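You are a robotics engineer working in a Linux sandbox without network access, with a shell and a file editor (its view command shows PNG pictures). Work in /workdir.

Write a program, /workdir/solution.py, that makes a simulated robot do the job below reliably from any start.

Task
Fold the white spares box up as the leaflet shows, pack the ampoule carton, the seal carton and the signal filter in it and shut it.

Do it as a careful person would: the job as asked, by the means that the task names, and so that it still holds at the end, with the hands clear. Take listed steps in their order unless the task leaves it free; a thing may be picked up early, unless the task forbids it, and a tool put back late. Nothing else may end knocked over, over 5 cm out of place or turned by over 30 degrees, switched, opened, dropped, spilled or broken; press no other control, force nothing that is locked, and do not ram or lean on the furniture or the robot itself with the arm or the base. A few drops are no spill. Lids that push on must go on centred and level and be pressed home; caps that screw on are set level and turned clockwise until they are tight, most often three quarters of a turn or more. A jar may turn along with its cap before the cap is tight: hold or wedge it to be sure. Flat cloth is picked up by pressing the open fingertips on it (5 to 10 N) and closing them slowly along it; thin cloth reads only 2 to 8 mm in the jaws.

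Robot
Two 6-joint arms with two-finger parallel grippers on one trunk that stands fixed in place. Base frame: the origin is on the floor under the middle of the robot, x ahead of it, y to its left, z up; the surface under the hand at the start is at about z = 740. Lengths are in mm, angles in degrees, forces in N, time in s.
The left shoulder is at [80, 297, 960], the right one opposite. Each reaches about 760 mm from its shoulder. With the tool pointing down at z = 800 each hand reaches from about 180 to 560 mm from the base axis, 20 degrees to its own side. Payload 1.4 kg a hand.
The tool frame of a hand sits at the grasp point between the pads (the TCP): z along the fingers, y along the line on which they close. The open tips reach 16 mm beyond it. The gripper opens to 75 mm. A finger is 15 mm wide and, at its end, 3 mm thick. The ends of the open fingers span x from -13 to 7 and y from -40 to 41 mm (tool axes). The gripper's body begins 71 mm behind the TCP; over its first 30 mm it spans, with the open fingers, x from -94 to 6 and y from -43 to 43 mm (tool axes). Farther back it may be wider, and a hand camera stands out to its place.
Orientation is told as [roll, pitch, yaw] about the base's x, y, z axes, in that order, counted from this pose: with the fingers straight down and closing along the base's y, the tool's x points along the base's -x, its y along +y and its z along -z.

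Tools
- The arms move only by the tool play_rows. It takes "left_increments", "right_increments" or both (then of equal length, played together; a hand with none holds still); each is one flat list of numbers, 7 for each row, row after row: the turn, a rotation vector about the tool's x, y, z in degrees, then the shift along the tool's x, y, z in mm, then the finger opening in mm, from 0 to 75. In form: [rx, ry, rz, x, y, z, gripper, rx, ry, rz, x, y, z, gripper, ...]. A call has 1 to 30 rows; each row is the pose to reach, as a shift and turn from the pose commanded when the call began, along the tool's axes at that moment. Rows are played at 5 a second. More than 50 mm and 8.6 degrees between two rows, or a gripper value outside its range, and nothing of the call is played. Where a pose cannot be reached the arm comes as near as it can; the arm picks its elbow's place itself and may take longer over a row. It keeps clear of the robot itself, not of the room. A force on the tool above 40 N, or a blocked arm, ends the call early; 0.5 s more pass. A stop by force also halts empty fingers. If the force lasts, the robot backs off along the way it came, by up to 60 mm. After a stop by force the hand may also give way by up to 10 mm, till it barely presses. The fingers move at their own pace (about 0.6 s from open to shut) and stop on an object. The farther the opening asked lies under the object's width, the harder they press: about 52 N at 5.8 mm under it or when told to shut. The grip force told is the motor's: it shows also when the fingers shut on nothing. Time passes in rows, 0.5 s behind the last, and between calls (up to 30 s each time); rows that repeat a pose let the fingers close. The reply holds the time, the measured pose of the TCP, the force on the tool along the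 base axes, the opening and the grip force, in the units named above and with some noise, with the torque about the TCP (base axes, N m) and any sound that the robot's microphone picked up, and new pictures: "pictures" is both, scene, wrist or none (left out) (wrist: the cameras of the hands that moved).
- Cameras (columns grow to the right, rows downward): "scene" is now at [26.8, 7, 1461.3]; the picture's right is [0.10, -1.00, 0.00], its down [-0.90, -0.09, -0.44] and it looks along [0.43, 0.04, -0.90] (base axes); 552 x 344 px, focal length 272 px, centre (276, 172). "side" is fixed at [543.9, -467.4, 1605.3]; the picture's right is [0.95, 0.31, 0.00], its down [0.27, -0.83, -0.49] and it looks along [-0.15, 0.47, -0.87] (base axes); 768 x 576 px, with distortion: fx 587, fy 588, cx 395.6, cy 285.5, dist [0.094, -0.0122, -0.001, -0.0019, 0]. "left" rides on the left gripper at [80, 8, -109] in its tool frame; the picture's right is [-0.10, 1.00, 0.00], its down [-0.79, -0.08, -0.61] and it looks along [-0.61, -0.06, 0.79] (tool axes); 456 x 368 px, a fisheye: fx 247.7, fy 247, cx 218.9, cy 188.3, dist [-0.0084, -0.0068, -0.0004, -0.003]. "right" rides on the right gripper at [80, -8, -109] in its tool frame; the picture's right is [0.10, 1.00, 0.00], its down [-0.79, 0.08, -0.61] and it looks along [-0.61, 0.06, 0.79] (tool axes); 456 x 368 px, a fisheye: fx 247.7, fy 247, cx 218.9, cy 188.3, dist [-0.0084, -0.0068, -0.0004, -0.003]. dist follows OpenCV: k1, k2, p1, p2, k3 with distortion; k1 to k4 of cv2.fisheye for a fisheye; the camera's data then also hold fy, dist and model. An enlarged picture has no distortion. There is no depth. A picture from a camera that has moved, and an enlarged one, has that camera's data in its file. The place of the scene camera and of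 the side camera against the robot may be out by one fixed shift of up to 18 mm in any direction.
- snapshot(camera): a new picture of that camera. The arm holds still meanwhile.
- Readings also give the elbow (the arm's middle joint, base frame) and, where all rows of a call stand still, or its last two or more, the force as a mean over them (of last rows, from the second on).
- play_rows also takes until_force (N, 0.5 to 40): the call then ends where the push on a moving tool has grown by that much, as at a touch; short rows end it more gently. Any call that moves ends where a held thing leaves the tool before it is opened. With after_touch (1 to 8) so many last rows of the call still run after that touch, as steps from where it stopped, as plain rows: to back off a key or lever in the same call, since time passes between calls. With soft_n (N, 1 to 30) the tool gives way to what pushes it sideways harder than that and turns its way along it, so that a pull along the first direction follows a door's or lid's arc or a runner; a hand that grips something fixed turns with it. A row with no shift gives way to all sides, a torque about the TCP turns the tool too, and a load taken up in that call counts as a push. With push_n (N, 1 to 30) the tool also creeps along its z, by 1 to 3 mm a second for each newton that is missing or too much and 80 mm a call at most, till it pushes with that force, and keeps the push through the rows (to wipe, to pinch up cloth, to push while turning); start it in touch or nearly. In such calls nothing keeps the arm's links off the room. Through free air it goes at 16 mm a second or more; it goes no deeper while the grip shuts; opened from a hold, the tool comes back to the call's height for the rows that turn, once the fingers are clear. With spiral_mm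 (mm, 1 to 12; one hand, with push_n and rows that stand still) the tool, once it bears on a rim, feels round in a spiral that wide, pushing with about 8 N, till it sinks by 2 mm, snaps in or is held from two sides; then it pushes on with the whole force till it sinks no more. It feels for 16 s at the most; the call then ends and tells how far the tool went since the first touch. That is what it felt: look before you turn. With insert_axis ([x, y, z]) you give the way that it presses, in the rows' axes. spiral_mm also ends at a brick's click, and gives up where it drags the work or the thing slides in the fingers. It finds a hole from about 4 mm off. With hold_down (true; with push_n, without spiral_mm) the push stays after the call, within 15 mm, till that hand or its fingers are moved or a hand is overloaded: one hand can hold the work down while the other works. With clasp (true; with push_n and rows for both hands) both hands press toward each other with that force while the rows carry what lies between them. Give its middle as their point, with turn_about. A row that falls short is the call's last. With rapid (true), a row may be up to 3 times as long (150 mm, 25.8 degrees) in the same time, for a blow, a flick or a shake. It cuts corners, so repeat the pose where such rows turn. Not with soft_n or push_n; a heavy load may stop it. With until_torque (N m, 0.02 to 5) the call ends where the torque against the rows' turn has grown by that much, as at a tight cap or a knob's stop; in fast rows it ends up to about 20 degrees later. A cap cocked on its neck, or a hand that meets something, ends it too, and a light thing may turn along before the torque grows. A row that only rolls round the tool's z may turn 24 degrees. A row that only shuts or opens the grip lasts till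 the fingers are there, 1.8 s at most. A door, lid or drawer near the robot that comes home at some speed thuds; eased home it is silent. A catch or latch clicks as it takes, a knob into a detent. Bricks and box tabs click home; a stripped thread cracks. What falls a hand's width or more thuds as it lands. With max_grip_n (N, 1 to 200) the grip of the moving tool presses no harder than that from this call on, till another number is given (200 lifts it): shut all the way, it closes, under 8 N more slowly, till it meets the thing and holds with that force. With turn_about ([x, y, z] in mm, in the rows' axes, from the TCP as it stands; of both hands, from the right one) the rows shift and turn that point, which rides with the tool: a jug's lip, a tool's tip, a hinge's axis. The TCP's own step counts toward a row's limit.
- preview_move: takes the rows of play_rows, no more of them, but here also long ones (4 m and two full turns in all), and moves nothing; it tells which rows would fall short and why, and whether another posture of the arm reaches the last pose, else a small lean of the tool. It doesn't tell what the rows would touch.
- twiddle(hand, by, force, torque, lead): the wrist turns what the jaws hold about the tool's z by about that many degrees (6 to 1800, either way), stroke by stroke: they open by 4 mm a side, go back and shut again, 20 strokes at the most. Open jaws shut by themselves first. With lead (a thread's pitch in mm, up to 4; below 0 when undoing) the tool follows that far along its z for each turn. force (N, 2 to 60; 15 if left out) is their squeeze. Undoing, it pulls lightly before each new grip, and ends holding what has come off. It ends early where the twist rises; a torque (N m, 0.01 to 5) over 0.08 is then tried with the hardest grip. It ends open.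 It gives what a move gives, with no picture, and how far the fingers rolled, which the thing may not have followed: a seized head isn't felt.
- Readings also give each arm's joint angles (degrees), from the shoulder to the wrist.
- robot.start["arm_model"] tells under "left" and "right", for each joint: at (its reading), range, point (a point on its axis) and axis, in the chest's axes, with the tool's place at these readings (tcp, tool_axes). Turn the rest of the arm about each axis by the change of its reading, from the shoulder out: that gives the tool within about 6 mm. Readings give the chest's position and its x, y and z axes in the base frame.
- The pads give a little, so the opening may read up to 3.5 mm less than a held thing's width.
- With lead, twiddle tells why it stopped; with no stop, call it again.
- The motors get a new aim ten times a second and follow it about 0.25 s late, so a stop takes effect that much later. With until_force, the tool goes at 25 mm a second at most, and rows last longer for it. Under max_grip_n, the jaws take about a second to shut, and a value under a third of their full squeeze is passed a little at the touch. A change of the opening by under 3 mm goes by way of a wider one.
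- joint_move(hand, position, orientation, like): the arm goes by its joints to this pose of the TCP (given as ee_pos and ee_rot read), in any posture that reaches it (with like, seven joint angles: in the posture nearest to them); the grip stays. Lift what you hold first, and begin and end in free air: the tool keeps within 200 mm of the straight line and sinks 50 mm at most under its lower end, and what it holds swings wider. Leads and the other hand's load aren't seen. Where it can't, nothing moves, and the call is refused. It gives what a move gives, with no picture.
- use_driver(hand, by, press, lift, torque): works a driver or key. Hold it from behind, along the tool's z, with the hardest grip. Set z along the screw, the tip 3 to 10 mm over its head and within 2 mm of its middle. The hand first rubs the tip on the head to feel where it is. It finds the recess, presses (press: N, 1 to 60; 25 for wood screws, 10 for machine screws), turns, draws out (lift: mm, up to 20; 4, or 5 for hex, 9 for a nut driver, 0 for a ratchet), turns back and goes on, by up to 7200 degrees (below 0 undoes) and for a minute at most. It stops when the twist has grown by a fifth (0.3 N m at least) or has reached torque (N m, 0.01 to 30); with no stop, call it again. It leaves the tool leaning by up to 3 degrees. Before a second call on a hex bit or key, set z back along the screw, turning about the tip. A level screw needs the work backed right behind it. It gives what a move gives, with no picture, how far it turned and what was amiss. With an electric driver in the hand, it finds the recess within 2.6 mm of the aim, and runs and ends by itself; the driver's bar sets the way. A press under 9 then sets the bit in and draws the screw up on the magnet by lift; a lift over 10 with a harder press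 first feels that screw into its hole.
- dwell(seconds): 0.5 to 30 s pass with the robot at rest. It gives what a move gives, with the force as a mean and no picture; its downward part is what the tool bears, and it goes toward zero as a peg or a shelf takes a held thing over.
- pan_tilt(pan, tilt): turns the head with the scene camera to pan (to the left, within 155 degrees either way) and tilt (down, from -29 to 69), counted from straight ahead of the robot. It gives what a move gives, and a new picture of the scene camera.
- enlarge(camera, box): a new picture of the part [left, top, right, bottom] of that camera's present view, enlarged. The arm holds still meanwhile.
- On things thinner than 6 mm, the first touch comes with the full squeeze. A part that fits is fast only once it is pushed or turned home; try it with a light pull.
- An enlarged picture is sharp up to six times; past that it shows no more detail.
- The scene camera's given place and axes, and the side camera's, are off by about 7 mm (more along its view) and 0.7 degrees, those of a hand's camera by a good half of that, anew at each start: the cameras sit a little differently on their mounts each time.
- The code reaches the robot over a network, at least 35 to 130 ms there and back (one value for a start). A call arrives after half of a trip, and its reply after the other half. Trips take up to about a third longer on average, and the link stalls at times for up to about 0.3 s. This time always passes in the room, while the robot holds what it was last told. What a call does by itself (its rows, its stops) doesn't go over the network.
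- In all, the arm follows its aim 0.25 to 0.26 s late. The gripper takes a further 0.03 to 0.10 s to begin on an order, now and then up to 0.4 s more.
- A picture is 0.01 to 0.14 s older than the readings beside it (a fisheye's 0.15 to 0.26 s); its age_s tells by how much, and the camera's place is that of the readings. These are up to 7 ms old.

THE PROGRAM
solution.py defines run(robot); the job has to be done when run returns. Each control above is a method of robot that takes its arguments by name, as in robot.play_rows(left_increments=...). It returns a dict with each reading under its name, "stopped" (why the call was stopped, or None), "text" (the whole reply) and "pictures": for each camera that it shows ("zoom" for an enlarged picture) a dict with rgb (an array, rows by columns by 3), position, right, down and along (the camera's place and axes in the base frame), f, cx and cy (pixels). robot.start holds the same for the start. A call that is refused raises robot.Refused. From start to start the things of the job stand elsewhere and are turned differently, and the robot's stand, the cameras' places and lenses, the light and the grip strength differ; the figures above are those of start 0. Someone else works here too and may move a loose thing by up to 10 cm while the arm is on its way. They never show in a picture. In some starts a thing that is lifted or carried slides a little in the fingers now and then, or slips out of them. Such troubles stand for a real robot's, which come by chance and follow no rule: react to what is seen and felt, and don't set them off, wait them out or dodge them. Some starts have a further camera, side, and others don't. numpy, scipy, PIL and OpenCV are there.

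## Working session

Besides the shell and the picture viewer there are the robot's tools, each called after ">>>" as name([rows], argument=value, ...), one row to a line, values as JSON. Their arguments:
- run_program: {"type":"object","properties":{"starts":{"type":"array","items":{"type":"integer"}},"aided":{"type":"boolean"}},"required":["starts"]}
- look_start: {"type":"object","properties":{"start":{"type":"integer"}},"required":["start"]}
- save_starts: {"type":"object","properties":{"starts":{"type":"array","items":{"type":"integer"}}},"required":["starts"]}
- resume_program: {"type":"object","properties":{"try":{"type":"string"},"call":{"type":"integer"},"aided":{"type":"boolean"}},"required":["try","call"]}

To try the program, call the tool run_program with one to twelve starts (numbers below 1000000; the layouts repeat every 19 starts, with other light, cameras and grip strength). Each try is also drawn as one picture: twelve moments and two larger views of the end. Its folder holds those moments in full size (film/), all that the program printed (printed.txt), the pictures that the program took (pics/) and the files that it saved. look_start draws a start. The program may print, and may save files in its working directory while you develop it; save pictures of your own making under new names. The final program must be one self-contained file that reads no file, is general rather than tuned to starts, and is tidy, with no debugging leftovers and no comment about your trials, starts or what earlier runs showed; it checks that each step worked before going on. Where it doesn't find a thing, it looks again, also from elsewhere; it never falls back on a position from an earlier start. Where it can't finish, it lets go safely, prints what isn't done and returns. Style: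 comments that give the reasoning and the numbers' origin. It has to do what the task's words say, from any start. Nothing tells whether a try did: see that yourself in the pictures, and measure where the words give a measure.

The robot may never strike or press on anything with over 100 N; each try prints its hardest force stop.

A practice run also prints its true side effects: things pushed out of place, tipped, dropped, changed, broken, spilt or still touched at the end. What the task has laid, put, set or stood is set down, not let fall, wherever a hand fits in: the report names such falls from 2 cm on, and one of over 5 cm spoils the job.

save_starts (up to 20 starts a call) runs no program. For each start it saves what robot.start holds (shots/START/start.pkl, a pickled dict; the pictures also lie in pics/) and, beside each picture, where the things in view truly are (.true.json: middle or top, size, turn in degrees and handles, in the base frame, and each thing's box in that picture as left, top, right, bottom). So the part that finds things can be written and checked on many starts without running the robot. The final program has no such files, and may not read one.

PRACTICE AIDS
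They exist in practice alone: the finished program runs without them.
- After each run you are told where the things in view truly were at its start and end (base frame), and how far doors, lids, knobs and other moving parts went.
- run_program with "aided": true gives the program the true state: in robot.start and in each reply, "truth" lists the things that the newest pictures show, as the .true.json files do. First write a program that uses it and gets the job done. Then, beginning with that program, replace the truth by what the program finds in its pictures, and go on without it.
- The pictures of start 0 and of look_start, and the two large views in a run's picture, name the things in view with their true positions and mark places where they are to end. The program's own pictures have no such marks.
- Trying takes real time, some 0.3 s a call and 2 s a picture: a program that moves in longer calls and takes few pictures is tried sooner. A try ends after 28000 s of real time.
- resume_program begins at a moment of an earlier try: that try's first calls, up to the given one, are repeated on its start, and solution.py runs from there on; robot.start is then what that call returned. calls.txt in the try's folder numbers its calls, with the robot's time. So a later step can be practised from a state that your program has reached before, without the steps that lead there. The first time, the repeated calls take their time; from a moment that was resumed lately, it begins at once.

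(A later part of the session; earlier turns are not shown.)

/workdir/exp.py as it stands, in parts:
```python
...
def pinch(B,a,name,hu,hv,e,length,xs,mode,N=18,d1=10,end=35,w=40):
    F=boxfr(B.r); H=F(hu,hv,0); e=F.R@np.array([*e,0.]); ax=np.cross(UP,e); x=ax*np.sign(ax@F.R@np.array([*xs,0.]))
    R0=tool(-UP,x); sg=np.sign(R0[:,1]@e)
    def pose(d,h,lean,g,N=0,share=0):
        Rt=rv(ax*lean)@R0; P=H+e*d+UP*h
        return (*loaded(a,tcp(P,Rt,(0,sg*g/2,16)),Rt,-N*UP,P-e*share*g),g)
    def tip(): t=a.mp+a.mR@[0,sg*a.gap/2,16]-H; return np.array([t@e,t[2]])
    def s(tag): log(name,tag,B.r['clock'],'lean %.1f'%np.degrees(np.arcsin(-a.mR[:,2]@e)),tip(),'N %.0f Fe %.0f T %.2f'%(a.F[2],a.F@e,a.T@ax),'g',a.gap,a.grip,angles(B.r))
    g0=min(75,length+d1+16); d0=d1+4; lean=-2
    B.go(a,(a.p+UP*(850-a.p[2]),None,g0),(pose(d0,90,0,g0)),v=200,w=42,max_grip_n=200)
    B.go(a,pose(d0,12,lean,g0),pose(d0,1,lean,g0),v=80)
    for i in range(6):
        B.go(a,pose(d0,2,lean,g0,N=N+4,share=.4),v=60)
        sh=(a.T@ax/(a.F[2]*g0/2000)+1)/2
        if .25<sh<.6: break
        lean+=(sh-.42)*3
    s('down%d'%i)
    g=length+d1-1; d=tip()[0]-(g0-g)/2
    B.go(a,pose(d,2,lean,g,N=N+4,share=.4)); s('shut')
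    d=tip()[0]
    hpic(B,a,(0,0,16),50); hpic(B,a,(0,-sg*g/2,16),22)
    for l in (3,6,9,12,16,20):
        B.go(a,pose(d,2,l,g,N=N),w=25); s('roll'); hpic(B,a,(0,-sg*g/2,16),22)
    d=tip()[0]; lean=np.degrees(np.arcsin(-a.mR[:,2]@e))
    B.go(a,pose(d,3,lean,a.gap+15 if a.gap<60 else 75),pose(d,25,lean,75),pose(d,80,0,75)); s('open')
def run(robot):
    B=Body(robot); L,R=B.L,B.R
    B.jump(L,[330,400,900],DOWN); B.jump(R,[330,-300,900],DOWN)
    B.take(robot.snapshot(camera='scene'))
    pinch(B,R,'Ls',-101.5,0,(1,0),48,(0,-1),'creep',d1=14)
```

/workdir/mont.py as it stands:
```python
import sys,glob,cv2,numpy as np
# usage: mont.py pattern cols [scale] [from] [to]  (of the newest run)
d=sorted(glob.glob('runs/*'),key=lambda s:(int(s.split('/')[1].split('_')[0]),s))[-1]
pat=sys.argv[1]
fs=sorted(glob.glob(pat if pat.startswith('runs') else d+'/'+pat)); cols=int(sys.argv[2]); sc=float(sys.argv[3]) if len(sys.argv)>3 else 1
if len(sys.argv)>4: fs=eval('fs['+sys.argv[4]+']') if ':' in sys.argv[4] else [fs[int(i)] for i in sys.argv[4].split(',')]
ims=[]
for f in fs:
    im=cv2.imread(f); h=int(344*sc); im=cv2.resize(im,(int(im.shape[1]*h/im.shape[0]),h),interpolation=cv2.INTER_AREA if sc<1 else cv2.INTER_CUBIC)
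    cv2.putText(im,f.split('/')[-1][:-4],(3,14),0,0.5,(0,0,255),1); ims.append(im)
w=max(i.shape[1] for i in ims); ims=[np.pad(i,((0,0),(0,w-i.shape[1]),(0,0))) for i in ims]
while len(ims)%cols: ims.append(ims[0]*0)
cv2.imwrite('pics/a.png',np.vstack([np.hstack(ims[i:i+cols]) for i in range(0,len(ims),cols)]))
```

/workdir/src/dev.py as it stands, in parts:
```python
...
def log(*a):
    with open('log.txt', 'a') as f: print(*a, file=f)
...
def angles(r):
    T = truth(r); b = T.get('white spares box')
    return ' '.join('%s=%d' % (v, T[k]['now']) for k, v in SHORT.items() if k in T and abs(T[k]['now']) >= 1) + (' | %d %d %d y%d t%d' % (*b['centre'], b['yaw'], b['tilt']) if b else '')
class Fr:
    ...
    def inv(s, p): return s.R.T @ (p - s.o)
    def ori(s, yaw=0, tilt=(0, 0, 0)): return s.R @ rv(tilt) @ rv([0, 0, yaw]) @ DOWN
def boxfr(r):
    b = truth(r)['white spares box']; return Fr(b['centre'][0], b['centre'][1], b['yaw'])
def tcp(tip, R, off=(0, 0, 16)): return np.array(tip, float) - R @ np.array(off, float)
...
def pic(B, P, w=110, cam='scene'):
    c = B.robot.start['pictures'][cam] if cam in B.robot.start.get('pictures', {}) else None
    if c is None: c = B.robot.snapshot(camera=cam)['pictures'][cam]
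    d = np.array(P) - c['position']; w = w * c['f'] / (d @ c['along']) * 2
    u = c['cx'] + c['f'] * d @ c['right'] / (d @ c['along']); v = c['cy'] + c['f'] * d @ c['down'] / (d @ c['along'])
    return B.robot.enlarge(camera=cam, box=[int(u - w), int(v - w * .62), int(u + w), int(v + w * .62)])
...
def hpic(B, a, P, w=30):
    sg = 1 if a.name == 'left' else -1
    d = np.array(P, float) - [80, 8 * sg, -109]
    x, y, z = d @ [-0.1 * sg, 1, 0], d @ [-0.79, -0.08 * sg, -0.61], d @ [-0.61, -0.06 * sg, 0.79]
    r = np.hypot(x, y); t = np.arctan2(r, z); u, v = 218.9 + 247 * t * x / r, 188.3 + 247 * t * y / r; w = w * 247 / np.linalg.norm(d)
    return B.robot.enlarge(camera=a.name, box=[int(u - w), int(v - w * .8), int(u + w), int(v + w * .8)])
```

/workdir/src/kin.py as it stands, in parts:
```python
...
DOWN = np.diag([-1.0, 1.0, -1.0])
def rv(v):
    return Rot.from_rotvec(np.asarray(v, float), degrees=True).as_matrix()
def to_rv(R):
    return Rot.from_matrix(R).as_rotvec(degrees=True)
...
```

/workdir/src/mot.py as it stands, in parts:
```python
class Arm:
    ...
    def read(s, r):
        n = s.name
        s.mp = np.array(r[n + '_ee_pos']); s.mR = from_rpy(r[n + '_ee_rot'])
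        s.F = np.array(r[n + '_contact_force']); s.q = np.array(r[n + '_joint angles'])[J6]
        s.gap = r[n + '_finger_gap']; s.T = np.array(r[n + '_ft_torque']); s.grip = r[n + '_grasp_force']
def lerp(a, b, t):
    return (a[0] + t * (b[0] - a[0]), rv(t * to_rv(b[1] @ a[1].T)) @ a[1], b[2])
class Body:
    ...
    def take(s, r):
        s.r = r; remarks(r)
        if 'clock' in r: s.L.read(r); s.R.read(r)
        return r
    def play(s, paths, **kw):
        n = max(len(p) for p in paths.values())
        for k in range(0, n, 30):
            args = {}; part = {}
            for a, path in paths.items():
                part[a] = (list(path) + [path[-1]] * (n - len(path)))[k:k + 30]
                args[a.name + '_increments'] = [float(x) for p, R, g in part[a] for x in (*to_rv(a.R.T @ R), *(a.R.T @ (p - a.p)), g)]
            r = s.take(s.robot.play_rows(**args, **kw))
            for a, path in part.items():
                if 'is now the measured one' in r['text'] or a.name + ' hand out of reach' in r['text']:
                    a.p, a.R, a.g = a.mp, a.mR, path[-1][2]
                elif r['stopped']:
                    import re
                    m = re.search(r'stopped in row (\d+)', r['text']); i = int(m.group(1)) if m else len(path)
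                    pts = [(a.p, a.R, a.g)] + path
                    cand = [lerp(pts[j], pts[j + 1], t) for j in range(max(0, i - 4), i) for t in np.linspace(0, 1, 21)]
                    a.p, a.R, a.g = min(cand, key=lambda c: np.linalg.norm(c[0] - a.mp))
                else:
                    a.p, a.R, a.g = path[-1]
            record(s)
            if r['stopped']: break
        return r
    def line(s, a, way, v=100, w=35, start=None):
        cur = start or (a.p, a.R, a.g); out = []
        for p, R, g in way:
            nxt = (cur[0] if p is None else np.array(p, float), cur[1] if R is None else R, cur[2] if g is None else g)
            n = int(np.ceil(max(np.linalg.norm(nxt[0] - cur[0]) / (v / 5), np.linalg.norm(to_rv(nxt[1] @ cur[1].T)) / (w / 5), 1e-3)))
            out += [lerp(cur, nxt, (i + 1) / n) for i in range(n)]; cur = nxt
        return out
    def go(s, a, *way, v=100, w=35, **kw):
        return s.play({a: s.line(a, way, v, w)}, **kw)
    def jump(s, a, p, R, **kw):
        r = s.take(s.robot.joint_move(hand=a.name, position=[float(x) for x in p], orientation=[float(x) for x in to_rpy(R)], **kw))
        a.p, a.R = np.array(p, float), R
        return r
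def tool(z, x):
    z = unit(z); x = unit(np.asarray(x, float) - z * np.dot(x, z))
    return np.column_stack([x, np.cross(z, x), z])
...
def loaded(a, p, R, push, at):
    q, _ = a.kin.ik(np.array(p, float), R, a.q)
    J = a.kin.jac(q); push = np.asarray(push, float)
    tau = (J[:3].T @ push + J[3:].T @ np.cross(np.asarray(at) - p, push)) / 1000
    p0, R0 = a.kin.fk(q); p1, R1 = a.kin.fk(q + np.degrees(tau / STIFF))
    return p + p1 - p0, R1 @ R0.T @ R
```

>>> run_program(starts=[16], aided=true)

```text
start 16: the program ran to its end; ended at 20 s after 25 calls; force stops 0; side effects: none; picture: runs/019_start16/film.png
truly, at the start (base frame, mm): white spares box middle [379.0, -60.0, 741.0], turned -2.0 degrees; ampoule carton middle [331.0, -437.0, 750.0], turned -107.0 degrees; white spares box inside top [379.0, -58.0, 743.0], turned -2.0 degrees; seal carton middle [614.0, -366.0, 750.0], turned -179.0 degrees; signal filter middle [469.0, 313.0, 750.0], turned 12.0 degrees; white spares box inner wall middle [374.0, -219.0, 741.0], turned to -0.0 degrees (shut 90.0, open 0.0); white spares box wall top middle [374.0, -193.0, 741.0], turned to -0.0 degrees (shut 90.0, open 0.0); white spares box lid flap middle [389.0, 243.0, 741.0], turned to 0.0 degrees (shut 90.0, open 0.0); white spares box left front ear middle [250.0, -163.0, 741.0], turned to -0.0 degrees (shut 90.0, open 0.0); white spares box front wall middle [375.0, -165.0, 741.0], turned to -0.0 degrees (shut 90.0, open 0.0); white spares box left side middle [253.0, -55.0, 741.0], turned to 0.0 degrees (shut 90.0, open 0.0); white spares box right front ear middle [501.0, -171.0, 741.0], turned to -0.0 degrees (shut 90.0, open 0.0); white spares box lid middle [386.0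, 147.0, 741.0], turned to 0.0 degrees (shut 90.0, open 0.0); white spares box left lid wing middle [271.0, 154.0, 741.0], turned to 0.0 degrees (shut 90.0, open 0.0); white spares box right side middle [505.0, -64.0, 741.0], turned to 0.0 degrees (shut 90.0, open 0.0); white spares box right lid wing middle [502.0, 146.0, 741.0], turned to 0.0 degrees (shut 90.0, open 0.0)
truly, at the end (base frame, mm): white spares box middle [374.0, -59.0, 741.0], turned -2.0 degrees; ampoule carton middle [331.0, -437.0, 750.0], turned -107.0 degrees; white spares box inside top [374.0, -58.0, 743.0], turned -2.0 degrees; seal carton middle [614.0, -366.0, 750.0], turned -179.0 degrees; signal filter middle [469.0, 313.0, 750.0], turned 12.0 degrees; white spares box left side middle [249.0, -55.0, 742.0], turned to 0.1 degrees (shut 90.0, open 0.0); white spares box left back ear middle [253.0, 50.0, 742.0], turned to 0.1 degrees (shut 90.0, open 0.0); white spares box left front ear middle [245.0, -162.0, 742.0], turned to -0.0 degrees (shut 90.0, open 0.0); white spares box back wall middle [378.0, 46.0, 742.0], turned to 0.0 degrees (shut 90.0, open 0.0); white spares box front wall middle [370.0, -165.0, 742.0], turned to 0.1 degrees (shut 90.0, open 0.0); white spares box left lid wing middle [266.0, 154.0, 742.0], turned to 0.0 degrees (shut 90.0, open 0.0); white spares box wall top middle [369.0, -192.0, 742.0], turned to -0.0 degrees (shut 90.0, open 0.0); white spares box lid flap middle [385.0, 243.0, 742.0], turned to 0.0 degrees (shut 90.0, open 0.0); white spares box inner wall middle [368.0, -219.0, 742.0], turned to -0.0 degrees (shut 90.0, open 0.0); white spares box lid middle [382.0, 147.0, 742.0], turned to -0.1 degrees (shut 90.0, open 0.0); white spares box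 right side middle [500.0, -64.0, 741.0], turned to -0.0 degrees (shut 90.0, open 0.0)
truly, parts that move: white spares box inner wall turns from 90 (shut) to 0 (open) degrees: -0 at the start, -0 to -0 on the way, -0 at the end; white spares box wall top turns from 90 (shut) to 0 (open) degrees: -0 at the start, -0 to -0 on the way, -0 at the end; white spares box lid flap turns from 90 (shut) to 0 (open) degrees: 0 at the start, 0 to 0 on the way, 0 at the end; white spares box left front ear turns from 90 (shut) to 0 (open) degrees: -0 at the start, -0 to -0 on the way, -0 at the end; white spares box front wall turns from 90 (shut) to 0 (open) degrees: -0 at the start, -0 to 0.1 on the way, 0.1 at the end; white spares box left side turns from 90 (shut) to 0 (open) degrees: 0 at the start, 0 to 0.1 on the way, 0.1 at the end; white spares box right front ear turns from 90 (shut) to 0 (open) degrees: -0 at the start, -0 to -0 on the way, -0 at the end; white spares box lid turns from 90 (shut) to 0 (open) degrees: 0 at the start, -0.1 to 0 on the way, -0.1 at the end
```

```bash
cd /workdir && ./lg2; python3 mont.py 'pics/*zoom.png' 4 1
```

```text
 > taken
Ls down3 11.0 lean 2.4 [16.3 -0.2] N 22 Fe -2 T -0.22 g 74.9 0.1 | 379 -60 741 y-2 t0
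Ls shut 12.3 lean 2.0 [10.7 0.2] N 20 Fe -1 T -0.12 g 61.2 4.0 | 374 -59 741 y-2 t0
Ls roll 13.2 lean 2.6 [10.9 0.7] N 14 Fe -0 T -0.53 g 60.6 0.2 | 374 -59 741 y-2 t0
Ls roll 14.1 lean 5.1 [11.5 1.5] N 17 Fe -2 T -0.71 g 60.8 0.0 | 374 -59 741 y-2 t0
Ls roll 15.0 lean 8.3 [10.9 2.3] N 17 Fe -3 T -0.70 g 60.5 0.1 | 374 -59 741 y-2 t0
Ls roll 15.8 lean 11.2 [10.8 3.1] N 20 Fe -3 T -0.79 g 60.6 0.0 | 374 -59 741 y-2 t0
Ls roll 16.9 lean 15.7 [10.1 4.8] N 20 Fe -4 T -0.73 g 60.5 0.0 | 374 -59 741 y-2 t0
Ls roll 17.8 lean 19.2 [10.2 6.1] N 19 Fe -4 T -0.80 g 60.0 0.0 | 374 -59 741 y-2 t0
Ls open 19.9 lean 0.4 [10.1 78.7] N -1 Fe 2 T 0.04 g 75.1 0.1 | 374 -59 741 y-2 t0
```

View /workdir/pics/a.png

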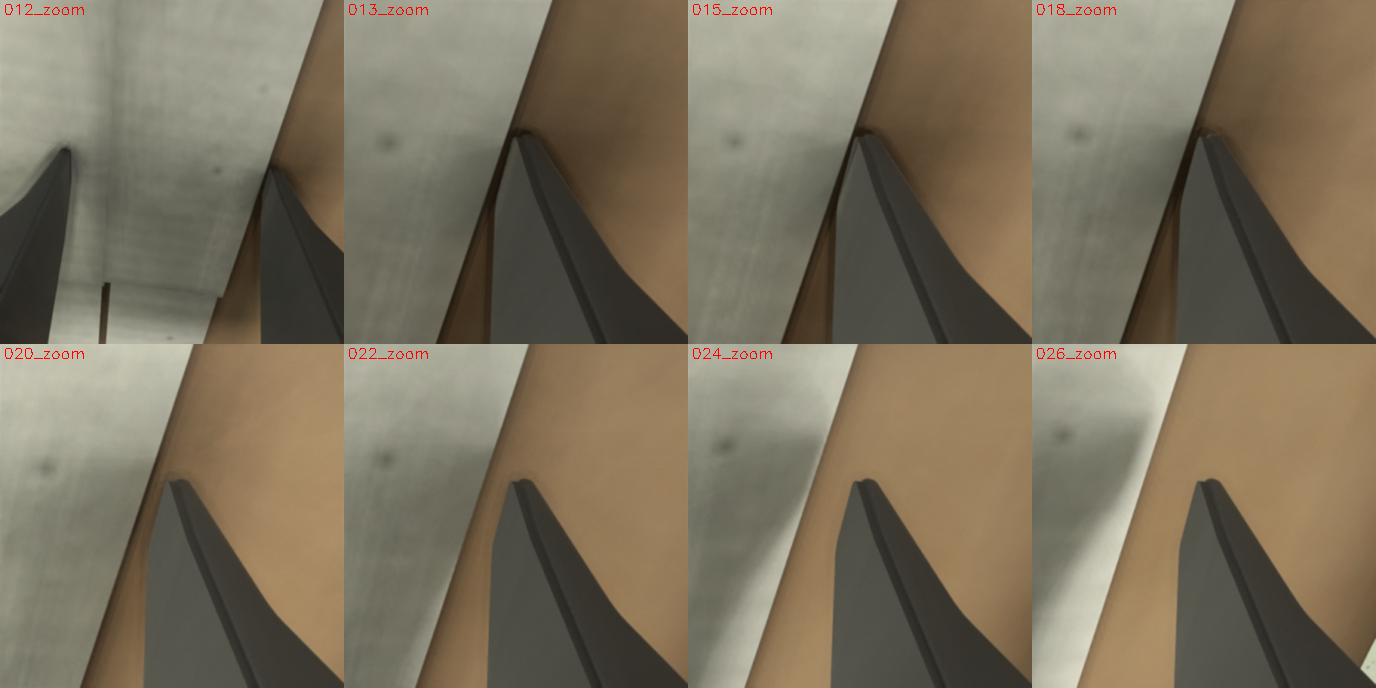

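```bash
cd /workdir && python3 - <<'E'
s=open('/workdir/exp.py').read()
i=s.index("    g=length+d1-1;"); j=s.index("    d=tip()[0]; lean=")
s=s[:i]+'''    g=length+d1+1; d=tip()[0]-(g0-g)/2
    for i in range(4):
        B.go(a,pose(d,2,lean,g,N=N+4,share=.4)); s('shut')
        if a.grip>10: break
        g-=3.2; d-=1.6
    d=tip()[0]; l0=lean
    if mode=='creep':
        B.go(a,pose(d,2,l0+8,g,N=N),w=25); s('roll')
        for k in range(6):
            B.go(a,(None,None,None)); s('still')
            if k in(0,2,5): hpic(B,a,(0,-sg*g/2,16),22)
    elif mode=='fast':
        n=int(np.ceil(end/(w/5)))
        B.play({a:[pose(d,2,l0+l,g,N=N) for l in np.linspace(0,end,n+1)[1:]]}); s('roll'); hpic(B,a,(0,-sg*g/2,16),22)
        for k in range(2):
            B.go(a,(None,None,None)); s('still')
'''+s[j:]
s=s[:s.index("    pinch(B,R,'Ls'")]+'''    pinch(B,R,'Ls',-101.5,0,(1,0),48,(0,-1),'creep',d1=12)
    pinch(B,R,'Ls',-101.5,30,(1,0),48,(0,-1),'fast',d1=12,end=24)
    pinch(B,R,'iw',0,-133,(0,1),50,(-1,0),'fast',end=24)
    B.go(R,([330,-350,900],DOWN,75))
    pinch(B,L,'Lw',-97,220,(1,0),40,(0,1),'fast',end=24)
    pinch(B,L,'Rw',97,220,(-1,0),40,(0,1),'fast',end=24)
    pinch(B,L,'fl',0,282.7,(0,-1),40,(-1,0),'fast',end=24)
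'''
open('/workdir/exp.py','w').write(s)
E
./mk
```

```text
(no output)
```

>>> run_program(starts=[16], aided=true)

```text
start 16: the program crashed; ended at 80 s after 72 calls; force stops 0; side effects: kit lid is still touched; kit right dust is still touched; picture: runs/020_start16/film.png
truly, at the start (base frame, mm): white spares box middle [379.0, -60.0, 741.0], turned -2.0 degrees; ampoule carton middle [331.0, -437.0, 750.0], turned -107.0 degrees; white spares box inside top [379.0, -58.0, 743.0], turned -2.0 degrees; seal carton middle [614.0, -366.0, 750.0], turned -179.0 degrees; signal filter middle [469.0, 313.0, 750.0], turned 12.0 degrees; white spares box inner wall middle [374.0, -219.0, 741.0], turned to -0.0 degrees (shut 90.0, open 0.0); white spares box wall top middle [374.0, -193.0, 741.0], turned to -0.0 degrees (shut 90.0, open 0.0); white spares box lid flap middle [389.0, 243.0, 741.0], turned to 0.0 degrees (shut 90.0, open 0.0); white spares box left front ear middle [250.0, -163.0, 741.0], turned to -0.0 degrees (shut 90.0, open 0.0); white spares box front wall middle [375.0, -165.0, 741.0], turned to -0.0 degrees (shut 90.0, open 0.0); white spares box left side middle [253.0, -55.0, 741.0], turned to 0.0 degrees (shut 90.0, open 0.0); white spares box right front ear middle [501.0, -171.0, 741.0], turned to -0.0 degrees (shut 90.0, open 0.0); white spares box lid middle [386.0, 147.0, 741.0], turned to 0.0 degrees (shut 90.0, open 0.0); white spares box left lid wing middle [271.0, 154.0, 741.0], turned to 0.0 degrees (shut 90.0, open 0.0); white spares box right side middle [505.0, -64.0, 741.0], turned to 0.0 degrees (shut 90.0, open 0.0); white spares box right lid wing middle [502.0, 146.0, 741.0], turned to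 0.0 degrees (shut 90.0, open 0.0)
truly, at the end (base frame, mm): white spares box middle [371.0, -60.0, 742.0], turned -2.0 degrees; ampoule carton middle [331.0, -437.0, 750.0], turned -107.0 degrees; white spares box inside top [371.0, -58.0, 743.0], turned -2.0 degrees; seal carton middle [614.0, -366.0, 750.0], turned -179.0 degrees; signal filter middle [469.0, 313.0, 750.0], turned 12.0 degrees; white spares box right lid wing middle [495.0, 145.0, 742.0], turned to 1.3 degrees (shut 90.0, open 0.0); white spares box lid middle [379.0, 146.0, 741.0], turned to 0.2 degrees (shut 90.0, open 0.0); white spares box right back ear middle [500.0, 40.0, 742.0], turned to 0.0 degrees (shut 90.0, open 0.0); white spares box lid flap middle [383.0, 242.0, 742.0], turned to 0.3 degrees (shut 90.0, open 0.0); white spares box back wall middle [375.0, 46.0, 742.0], turned to -0.2 degrees (shut 90.0, open 0.0); white spares box inner wall middle [364.0, -220.0, 742.0], turned to -0.4 degrees (shut 90.0, open 0.0); white spares box right side middle [496.0, -65.0, 742.0], turned to 0.2 degrees (shut 90.0, open 0.0); white spares box wall top middle [365.0, -193.0, 742.0], turned to 0.8 degrees (shut 90.0, open 0.0); white spares box left lid wing middle [264.0, 154.0, 742.0], turned to 1.1 degrees (shut 90.0, open 0.0); white spares box front wall middle [367.0, -165.0, 742.0], turned to 0.0 degrees (shut 90.0, open 0.0); leaflet middle [633.0, -48.0, 873.0], turned -88.0 degrees
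truly, parts that move: white spares box inner wall turns from 90 (shut) to 0 (open) degrees: -0 at the start, -0.4 to 12.9 on the way, -0.4 at the end; white spares box wall top turns from 90 (shut) to 0 (open) degrees: -0 at the start, -0 to 13.9 on the way, 0.8 at the end; white spares box lid flap turns from 90 (shut) to 0 (open) degrees: 0 at the start, 0 to 0.3 on the way, 0.3 at the end; white spares box left front ear turns from 90 (shut) to 0 (open) degrees: -0 at the start, -0 to 0.4 on the way, 0.4 at the end; white spares box front wall turns from 90 (shut) to 0 (open) degrees: -0 at the start, -0.1 to 0.6 on the way, 0 at the end; white spares box left side turns from 90 (shut) to 0 (open) degrees: 0 at the start, 0 to 9.8 on the way, 0.5 at the end; white spares box right front ear turns from 90 (shut) to 0 (open) degrees: -0 at the start, -0 to 0.3 on the way, 0.3 at the end; white spares box lid turns from 90 (shut) to 0 (open) degrees: 0 at the start, -0.2 to 0.3 on the way, 0.2 at the end
Traceback (most recent call last):
  File "solution.py", line 202, in run
    pinch(B,L,'Rw',97,220,(-1,0),40,(0,1),'fast',end=24)
    ~~~~~^^^^^^^^^^^^^^^^^^^^^^^^^^^^^^^^^^^^^^^^^^^^^^^
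  File "solution.py", line 188, in pinch
    B.play({a:[pose(d,2,l0+l,g,N=N) for l in np.linspace(0,end,n+1)[1:]]}); s('roll'); hpic(B,a,(0,-sg*g/2,16),22)
    ~~~~~~^^^^^^^^^^^^^^^^^^^^^^^^^^^^^^^^^^^^^^^^^^^^^^^^^^^^^^^^^^^^^^^^
  File "solution.py", line 73, in play
    r = s.take(s.robot.play_rows(**args, **kw))
               ~~~~~~~~~~~~~~~~~^^^^^^^^^^^^^^
Refused: row 1 steps farther than a row can; nothing moved
```

```bash
cd /workdir && ./lg2; python3 mont.py 'pics/*zoom.png' 4 1
```

```text
 > taken
Ls down3 10.9 lean 2.4 [13.3 -0.2] N 21 Fe -1 T -0.13 g 74.6 0.0 | 379 -60 741 y-2 t0
Ls shut 12.2 lean 1.9 [8.1 0.4] N 20 Fe -0 T -0.16 g 61.4 4.0 | 374 -60 741 y-2 t0
Ls shut 13.6 lean 1.8 [6.4 0.5] N 20 Fe -1 T -0.15 g 58.3 3.6 | 372 -60 741 y-2 t0
Ls shut 14.8 lean 1.8 [5.2 0.5] N 20 Fe -1 T -0.26 g 56.4 8.4 | 371 -60 741 y-2 t0
Ls shut 15.8 lean 1.9 [2.8 0.7] N 20 Fe -1 T -0.56 g 53.3 9.4 | 372 -60 741 y-2 t0
Ls roll 16.8 lean 10.0 [-0.3 3.1] N 19 Fe -6 T -0.86 g 48.7 4.3 Ls=9 | 372 -60 741 y-2 t0
Ls still 17.6 lean 10.1 [-0.4 3.3] N 18 Fe -3 T -0.65 g 48.7 4.1 Ls=9 | 372 -60 741 y-2 t0
Ls still 18.6 lean 10.1 [-0.3 3.3] N 18 Fe -3 T -0.68 g 48.7 4.7 Ls=9 | 372 -60 741 y-2 t0
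Ls still 19.4 lean 10.1 [-0.3 3.3] N 18 Fe -3 T -0.67 g 48.7 4.6 Ls=9 | 372 -60 741 y-2 t0
Ls still 20.2 lean 10.1 [-0.3 3.3] N 18 Fe -3 T -0.66 g 48.7 4.4 Ls=9 | 372 -60 741 y-2 t0
Ls still 21.0 lean 10.1 [-0.3 3.3] N 18 Fe -4 T -0.72 g 48.7 4.8 Ls=9 | 372 -60 741 y-2 t0
Ls still 21.8 lean 10.1 [-0.1 3.3] N 18 Fe -4 T -0.73 g 49.0 4.7 Ls=9 | 372 -60 741 y-2 t0
Ls open 23.9 lean 0.5 [-0.4 77.2] N -3 Fe 0 T 0.00 g 74.3 0.0 | 376 -60 741 y-2 t0
Ls down3 30.4 lean 2.1 [14.8 0.2] N 20 Fe -1 T -0.23 g 74.4 0.0 | 376 -60 741 y-2 t0
Ls shut 31.2 lean 1.8 [9.3 0.5] N 20 Fe -1 T -0.30 g 62.1 4.5 | 371 -60 741 y-2 t0
Ls shut 32.0 lean 1.7 [8.2 0.7] N 20 Fe -1 T -0.22 g 58.8 4.1 | 370 -60 741 y-2 t0
Ls shut 32.8 lean 1.6 [7.2 0.8] N 20 Fe -1 T -0.14 g 56.4 10.0 | 369 -60 741 y-2 t0
Ls shut 33.8 lean 1.5 [5.2 0.9] N 21 Fe -0 T -0.25 g 53.0 9.3 | 370 -60 741 y-2 t0
Ls roll 35.0 lean 26.2 [1.3 9.2] N 19 Fe -4 T -0.55 g 47.2 0.0 | 370 -60 741 y-2 t0
Ls still 35.8 lean 26.2 [1.4 9.2] N 19 Fe -3 T -0.51 g 47.1 0.0 | 370 -60 741 y-2 t0
Ls still 36.6 lean 26.2 [1.4 9.2] N 19 Fe -3 T -0.53 g 47.1 0.0 | 370 -60 741 y-2 t0
Ls open 39.0 lean 0.2 [ 1.9 78.8] N -1 Fe 2 T 0.09 g 75.0 0.1 | 371 -61 742 y-2 t0
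iw down1 46.0 lean -0.8 [12.1 1.5] N 22 Fe -0 T -0.04 g 75.0 0.1 | 371 -61 741 y-2 t0
iw shut 47.3 lean -1.2 [5.6 1.7] N 20 Fe -0 T -0.11 g 62.0 8.0 | 371 -61 742 y-2 t0
iw shut 48.1 lean -1.3 [3.4 1.8] N 20 Fe -0 T -0.03 g 59.2 6.3 wt=1 | 371 -61 742 y-2 t0
iw shut 49.1 lean -1.4 [0.6 1.9] N 20 Fe -1 T -0.20 g 55.8 9.5 wt=1 | 371 -61 742 y-2 t0
iw shut 50.1 lean -1.4 [-2. 1.7] N 21 Fe -1 T -0.34 g 53.0 11.2 wt=1 | 371 -61 742 y-2 t0
iw roll 51.3 lean 22.4 [-4.3 4.9] N 18 Fe -2 T -0.59 g 51.9 5.9 wt=13 iw=12 | 371 -61 742 y-2 t0
iw still 52.1 lean 22.4 [-4.2 4.8] N 21 Fe -3 T -0.67 g 51.9 6.0 wt=13 iw=12 | 371 -61 742 y-2 t0
iw still 52.9 lean 22.4 [-4.2 4.8] N 19 Fe -3 T -0.71 g 51.9 5.6 wt=13 iw=12 | 371 -61 742 y-2 t0
iw open 55.3 lean 0.3 [-5.5 78.3] N -1 Fe 0 T 0.03 g 74.6 0.1 | 370 -61 742 y-2 t0
Lw down3 66.0 lean -4.4 [13.3 3.7] N 22 Fe -2 T -0.31 g 65.8 0.0 | 370 -61 742 y-2 t0
Lw shut 66.8 lean -4.8 [5.3 3.1] N 22 Fe 0 T -0.16 g 52.8 11.6 | 368 -61 742 y-2 t0
Lw roll 68.0 lean 18.0 [8.4 1.8] N 15 Fe -2 T -0.36 g 50.3 0.0 Lw=1 | 368 -61 742 y-2 t0
Lw still 68.8 lean 18.1 [8.5 1.8] N 17 Fe -1 T -0.44 g 50.3 0.0 Lw=1 | 368 -61 742 y-2 t0
Lw still 69.6 lean 18.1 [8.5 1.8] N 17 Fe -0 T -0.41 g 50.3 0.0 Lw=1 | 368 -61 742 y-2 t0
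Lw open 71.6 lean 0.8 [ 7.8 78.7] N -0 Fe 2 T 0.03 g 75.0 0.0 Lw=1 | 369 -60 742 y-2 t0
Rw down2 79.2 lean -0.2 [18.2 -0.6] N 20 Fe -3 T -0.31 g 66.0 0.0 Lw=1 | 369 -60 742 y-2 t0
Rw shut 80.0 lean 0.1 [12.6 -0.5] N 21 Fe -4 T -0.64 g 52.7 12.2 Lw=1 Rw=1 | 371 -60 742 y-2 t0
```

View /workdir/pics/a.png

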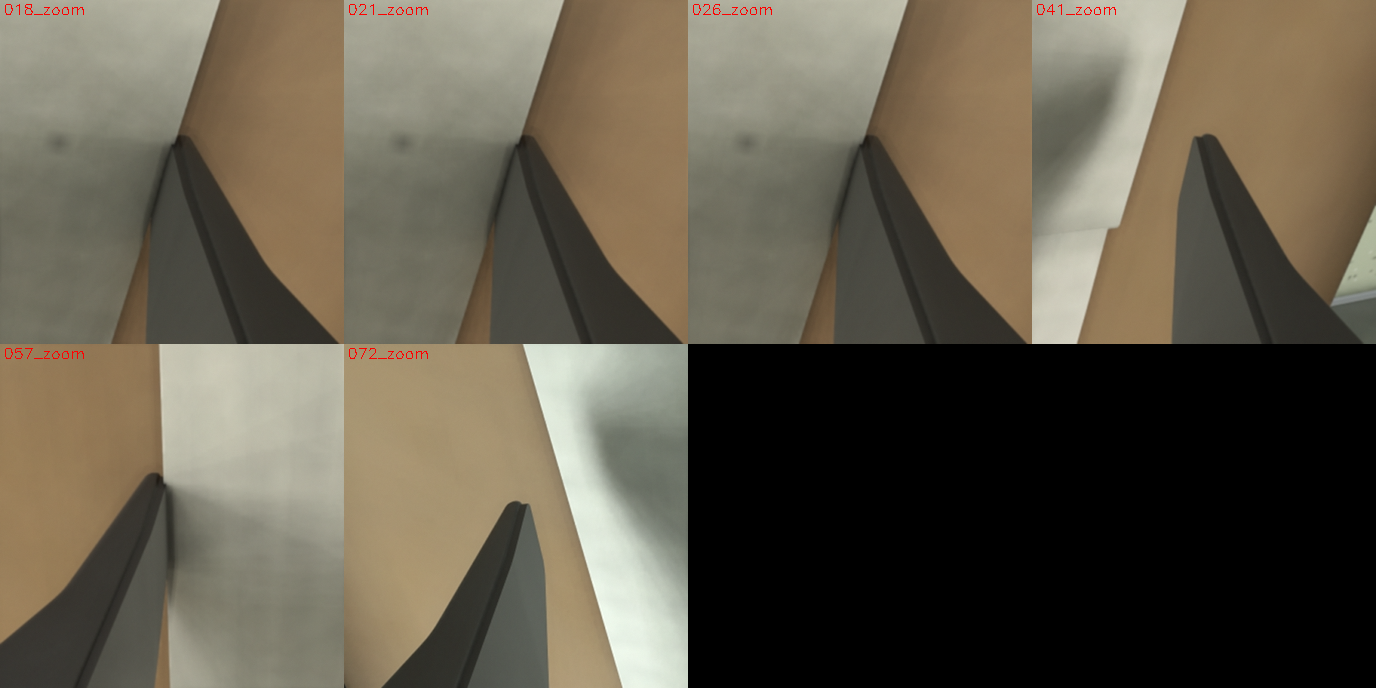

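```bash
cd /workdir
python3 - <<'E'
s=open('/workdir/src/mot.py').read()
s=s.replace("""        n = max(len(p) for p in paths.values())
""","""        n = max(len(p) for p in paths.values())
        old = {a: [(a.p, a.R, a.g)] + list(p) + [p[-1]] * (n - len(p)) for a, p in paths.items()}; paths = {a: [] for a in old}
        for i in range(n):
            m = int(max(max(np.linalg.norm(p[i + 1][0] - p[i][0]) / 49, np.linalg.norm(to_rv(p[i + 1][1] @ p[i][1].T)) / 8.5) for p in old.values())) + 1
            for a, p in old.items(): paths[a] += [lerp(p[i], p[i + 1], (j + 1) / m) for j in range(m)]
        n = max(len(p) for p in paths.values())
""")
open('/workdir/src/mot.py','w').write(s)
E
cat > exp.py <<'E'
UP=np.array([0,0,1.])
def lift(B,a,b,name,hu,hv,e,length,xs,hold,Rh,Fn=13,end=45,al=10):
    F=boxfr(B.r); H=F(hu,hv,1.5); e=F.R@np.array([*e,0.]); ax=np.cross(UP,e); x=ax*np.sign(ax@F.R@np.array([*xs,0.]))
    R0=tool(-UP,x); sg=np.sign(R0[:,1]@e)
    def pose(d,h,lean=-al,g=75,push=(0,0)):
        Rt=rv(ax*lean)@R0; P=H+e*d+UP*(h-1.5)
        return (*loaded(a,tcp(P,Rt,(0,-sg*g/2,16)),Rt,e*push[0]+UP*push[1],P),g)
    def hp(h,N=0,S=0):
        P=F(*hold,h); return (*loaded(b,tcp(P,Rh),Rh,-N*UP-S*e,P),40)
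    def tip(): t=a.mp+a.mR@[0,-sg*a.gap/2,16]-H; return np.array([t@e,t[2]+1.5])
    def s(tag): log(name,tag,B.r['clock'],'lean %.1f'%np.degrees(np.arcsin(-a.mR[:,2]@e)),tip(),'N %.0f Fe %.0f'%(a.F[2],a.F@e),'H',F.inv(b.mp+b.mR@[0,0,16]),'N %.0f Fe %.0f'%(b.F[2],b.F@e),angles(B.r))
    B.play({a:B.line(a,[(a.p+UP*(860-a.p[2]),None,75),pose(-length-10,90)],v=200,w=42),b:B.line(b,[(b.p+UP*(860-b.p[2]),None,40),hp(90)],v=200,w=42)})
    B.play({a:B.line(a,[pose(-length-10,12),pose(-length-10,0),pose(-length-10,0,push=(0,-5))],v=70),b:B.line(b,[hp(12),hp(2),hp(2,22)],v=70)}); s('down')
    h0=tip()[1]
    B.play({a:B.line(a,[pose(-length-2,h0,push=(3,-5)),pose(-length,h0,push=(Fn,-4))],v=50),b:B.line(b,[hp(2,22,Fn/2)],v=30)}); s('push')
    hpic(B,a,(0,-sg*37,16),22)
    d0=tip()[0]+length
    def arc(t,Fn):
        c,n=np.cos(np.radians(t)),np.sin(np.radians(t)); Ft=3.3*min(1,t/13)
        return pose(d0-length*c,h0+length*n,push=(Fn*c+Ft*n,-Fn*n+Ft*c))
    for t in (10,20,32,end):
        B.go(a,arc(t,Fn),v=50); s('lift%d'%t)
    hpic(B,a,(0,-sg*37,16),30)
    t=tip()
    B.go(a,pose(t[0]-3,t[1]+2),pose(-length-14,t[1]+2),v=60); s('free')
    B.go(a,pose(-length-14,5),pose(-length+4,5)); s('under')
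    for t,l in((45,-al),(70,0),(90,10),(100,15),(110,22),(120,30)):
        c,n=np.cos(np.radians(t)),np.sin(np.radians(t)); r=length-14
        B.go(a,pose(d0-r*c-3*n,h0+r*n-3*c,lean=l,push=(5*n,5*c)),v=50); s('sweep%d'%t)
    hpic(B,a,(0,-sg*10,16),60)
    B.go(a,pose(-20,34,lean=10),pose(-25,70,lean=0),v=60); s('off')
    B.take(B.robot.dwell(seconds=5)); s('wait')
    B.go(b,hp(2),hp(90))
def run(robot):
    B=Body(robot); L,R=B.L,B.R
    B.jump(L,[330,400,900],DOWN); B.jump(R,[330,-300,900],DOWN)
    B.take(robot.snapshot(camera='scene')); F=boxfr(B.r)
    lift(B,R,L,'Ls',-101.5,-10,(1,0),48,(0,-1),(85,0),F.ori(-30,(-15,0,0)))
    B.take(pic(B,[380,-60,740],110,'side'))
    B.take(robot.dwell(seconds=30)); log(angles(B.r))
E
./mk
```

```text
(no output)
```

>>> run_program(starts=[16], aided=true)

```text
start 16: the program ran to its end; ended at 59 s after 26 calls; force stops 0; side effects: none; picture: runs/021_start16/film.png
truly, at the start (base frame, mm): white spares box middle [379.0, -60.0, 741.0], turned -2.0 degrees; ampoule carton middle [331.0, -437.0, 750.0], turned -107.0 degrees; white spares box inside top [379.0, -58.0, 743.0], turned -2.0 degrees; seal carton middle [614.0, -366.0, 750.0], turned -179.0 degrees; signal filter middle [469.0, 313.0, 750.0], turned 12.0 degrees; white spares box inner wall middle [374.0, -219.0, 741.0], turned to -0.0 degrees (shut 90.0, open 0.0); white spares box wall top middle [374.0, -193.0, 741.0], turned to -0.0 degrees (shut 90.0, open 0.0); white spares box lid flap middle [389.0, 243.0, 741.0], turned to 0.0 degrees (shut 90.0, open 0.0); white spares box left front ear middle [250.0, -163.0, 741.0], turned to -0.0 degrees (shut 90.0, open 0.0); white spares box front wall middle [375.0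, -165.0, 741.0], turned to -0.0 degrees (shut 90.0, open 0.0); white spares box left side middle [253.0, -55.0, 741.0], turned to 0.0 degrees (shut 90.0, open 0.0); white spares box right front ear middle [501.0, -171.0, 741.0], turned to -0.0 degrees (shut 90.0, open 0.0); white spares box lid middle [386.0, 147.0, 741.0], turned to 0.0 degrees (shut 90.0, open 0.0); white spares box left lid wing middle [271.0, 154.0, 741.0], turned to 0.0 degrees (shut 90.0, open 0.0); white spares box right side middle [505.0, -64.0, 741.0], turned to 0.0 degrees (shut 90.0, open 0.0); white spares box right lid wing middle [502.0, 146.0, 741.0], turned to 0.0 degrees (shut 90.0, open 0.0)
truly, at the end (base frame, mm): white spares box middle [379.0, -60.0, 741.0], turned -2.0 degrees; ampoule carton middle [331.0, -437.0, 750.0], turned -107.0 degrees; white spares box inside top [379.0, -58.0, 743.0], turned -2.0 degrees; seal carton middle [614.0, -366.0, 750.0], turned -179.0 degrees; signal filter middle [469.0, 313.0, 750.0], turned 12.0 degrees; white spares box left side middle [253.0, -55.0, 741.0], turned to 0.0 degrees (shut 90.0, open 0.0); white spares box left front ear middle [250.0, -163.0, 741.0], turned to -0.0 degrees (shut 90.0, open 0.0); white spares box left back ear middle [257.0, 50.0, 741.0], turned to 0.0 degrees (shut 90.0, open 0.0); leaflet middle [630.0, -47.0, 873.0], turned -87.0 degrees; white spares box front wall middle [375.0, -165.0, 741.0], turned to -0.0 degrees (shut 90.0, open 0.0); white spares box back wall middle [383.0, 46.0, 741.0], turned to -0.0 degrees (shut 90.0, open 0.0); white spares box wall top middle [374.0, -193.0, 741.0], turned to -0.0 degrees (shut 90.0, open 0.0); white spares box right side middle [505.0, -64.0, 741.0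], turned to 0.0 degrees (shut 90.0, open 0.0); white spares box right back ear middle [508.0, 41.0, 741.0], turned to 0.0 degrees (shut 90.0, open 0.0); white spares box inner wall middle [374.0, -219.0, 741.0], turned to -0.0 degrees (shut 90.0, open 0.0); white spares box left lid wing middle [271.0, 154.0, 741.0], turned to 0.0 degrees (shut 90.0, open 0.0)
truly, parts that move: white spares box inner wall turns from 90 (shut) to 0 (open) degrees: -0 at the start, -0 to -0 on the way, -0 at the end; white spares box wall top turns from 90 (shut) to 0 (open) degrees: -0 at the start, -0 to -0 on the way, -0 at the end; white spares box lid flap turns from 90 (shut) to 0 (open) degrees: 0 at the start, 0 to 0 on the way, 0 at the end; white spares box left front ear turns from 90 (shut) to 0 (open) degrees: -0 at the start, -0 to -0 on the way, -0 at the end; white spares box front wall turns from 90 (shut) to 0 (open) degrees: -0 at the start, -0 to -0 on the way, -0 at the end; white spares box left side turns from 90 (shut) to 0 (open) degrees: 0 at the start, 0 to 0 on the way, 0 at the end; white spares box right front ear turns from 90 (shut) to 0 (open) degrees: -0 at the start, -0 to -0 on the way, -0 at the end; white spares box lid turns from 90 (shut) to 0 (open) degrees: 0 at the start, 0 to 0 on the way, 0 at the end
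```

```bash
cd /workdir && ./lg2; python3 mont.py 'pics/*zoom.png' 4 1
```

```text
 > taken
 > left hand out of reach, approached as far as the arm can: row 13 (row 13: the arm can't take that pose from this posture; short by 37.0 mm and 3.0 degrees)
 > left hand out of reach, approached as far as the arm can: row 4 (row 4: the arm can't take that pose from this posture; short by 7.0 mm and 0.0 degrees)
Ls down 6.9 lean -9.9 [-58.6 40.2] N 1 Fe 1 H [74.1 21.6 51.6] N -0 Fe -1 | 379 -60 741 y-2 t0
 > right hand out of reach, approached as far as the arm can: row 2 (row 2: the arm would meet the other arm; short by 6.0 mm and 0.0 degrees)
Ls push 7.9 lean -9.9 [-57. 46.] N -1 Fe -1 H [69.2 23.8 39.1] N 0 Fe -3 | 379 -60 741 y-2 t0
 > right hand out of reach, approached as far as the arm can: row 1 (row 1: the arm would meet the other arm; short by 9.0 mm and 2.0 degrees)
Ls lift10 8.7 lean -9.9 [-57. 46.] N -0 Fe -0 H [69.5 23.6 39.4] N -0 Fe -1 | 379 -60 741 y-2 t0
 > right hand out of reach, approached as far as the arm can: row 1 (row 1: the arm would meet the other arm; short by 9.0 mm and 2.0 degrees)
Ls lift20 9.5 lean -9.9 [-57. 46.] N -0 Fe -1 H [69.6 23.6 39.4] N -0 Fe -1 | 379 -60 741 y-2 t0
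 > right hand out of reach, approached as far as the arm can: row 1 (row 1: the arm would meet the other arm; short by 10.0 mm and 2.0 degrees)
Ls lift32 10.3 lean -9.9 [-57. 46.] N 0 Fe 0 H [69.6 23.6 39.5] N -1 Fe -1 | 379 -60 741 y-2 t0
 > right hand out of reach, approached as far as the arm can: row 1 (row 1: the arm would meet the other arm; short by 10.0 mm and 2.0 degrees)
Ls lift45 11.1 lean -9.9 [-57. 46.] N -0 Fe -1 H [69.7 23.6 39.5] N 0 Fe -1 | 379 -60 741 y-2 t0
 > right hand out of reach, approached as far as the arm can: row 1 (row 1: the arm would meet the other arm; short by 5.0 mm and 1.0 degrees)
Ls free 12.0 lean -9.9 [-56.9 46. ] N -1 Fe -1 H [69.7 23.6 39.6] N 1 Fe -1 | 379 -60 741 y-2 t0
 > the right forearm leant on something, up to 4 N
Ls under 13.4 lean -11.0 [-39. 10.1] N 2 Fe -2 H [71. 23. 41.4] N 1 Fe -1 | 379 -60 741 y-2 t0
 > right hand out of reach, approached as far as the arm can: row 4 (row 4: the arm would meet the other arm; short by 5.0 mm and 0.0 degrees)
 > the right forearm leant on something, up to 5 N
Ls sweep45 14.8 lean -10.3 [-39.5 28.9] N -2 Fe -3 H [71.4 23.3 41.4] N 1 Fe -1 | 379 -60 741 y-2 t0
 > right hand out of reach, approached as far as the arm can: row 1 (row 1: the arm would meet the other arm; short by 9.0 mm and 1.0 degrees)
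 > the right forearm leant on something, up to 4 N
Ls sweep70 15.6 lean -10.3 [-39.5 28.9] N -3 Fe -2 H [71.4 23.3 41.5] N 0 Fe 0 | 379 -60 741 y-2 t0
 > right hand out of reach, approached as far as the arm can: row 1 (row 1: the arm would meet the other arm; short by 9.0 mm and 2.0 degrees)
Ls sweep90 16.4 lean -10.3 [-39.5 28.9] N -2 Fe -2 H [71.5 23.3 41.5] N -0 Fe -0 | 379 -60 741 y-2 t0
 > right hand out of reach, approached as far as the arm can: row 1 (row 1: the arm would meet the other arm; short by 9.0 mm and 2.0 degrees)
Ls sweep100 17.2 lean -10.3 [-39.5 28.9] N -2 Fe -1 H [71.5 23.3 41.6] N 0 Fe -0 | 379 -60 741 y-2 t0
 > right hand out of reach, approached as far as the arm can: row 1 (row 1: the arm would meet the other arm; short by 9.0 mm and 3.0 degrees)
Ls sweep110 18.0 lean -10.3 [-39.4 29. ] N -2 Fe -2 H [71.5 23.4 41.6] N 0 Fe -0 | 379 -60 741 y-2 t0
 > right hand out of reach, approached as far as the arm can: row 1 (row 1: the arm would meet the other arm; short by 10.0 mm and 4.0 degrees)
Ls sweep120 18.8 lean -10.3 [-39.4 29. ] N -1 Fe -1 H [71.7 23.2 41.4] N 1 Fe 1 | 379 -60 741 y-2 t0
 > the right forearm leant on something, up to 25 N
 > stopped in row 4 (right hand): the arm was blocked; the commanded pose is now the measured one
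Ls off 20.1 lean 2.3 [-49.5 37.2] N 1 Fe -0 H [86.8 43.3 40.1] N -1 Fe 1 | 379 -60 741 y-2 t0
Ls wait 25.6 lean 2.2 [-48.8 36.9] N 0 Fe -1 H [84.1 43.6 37.2] N -1 Fe -0 | 379 -60 741 y-2 t0
 > left hand out of reach, approached as far as the arm can: row 10 (row 10: the arm can't take that pose from this posture; short by 18.0 mm and 0.0 degrees)
 | 379 -60 741 y-2 t0
```

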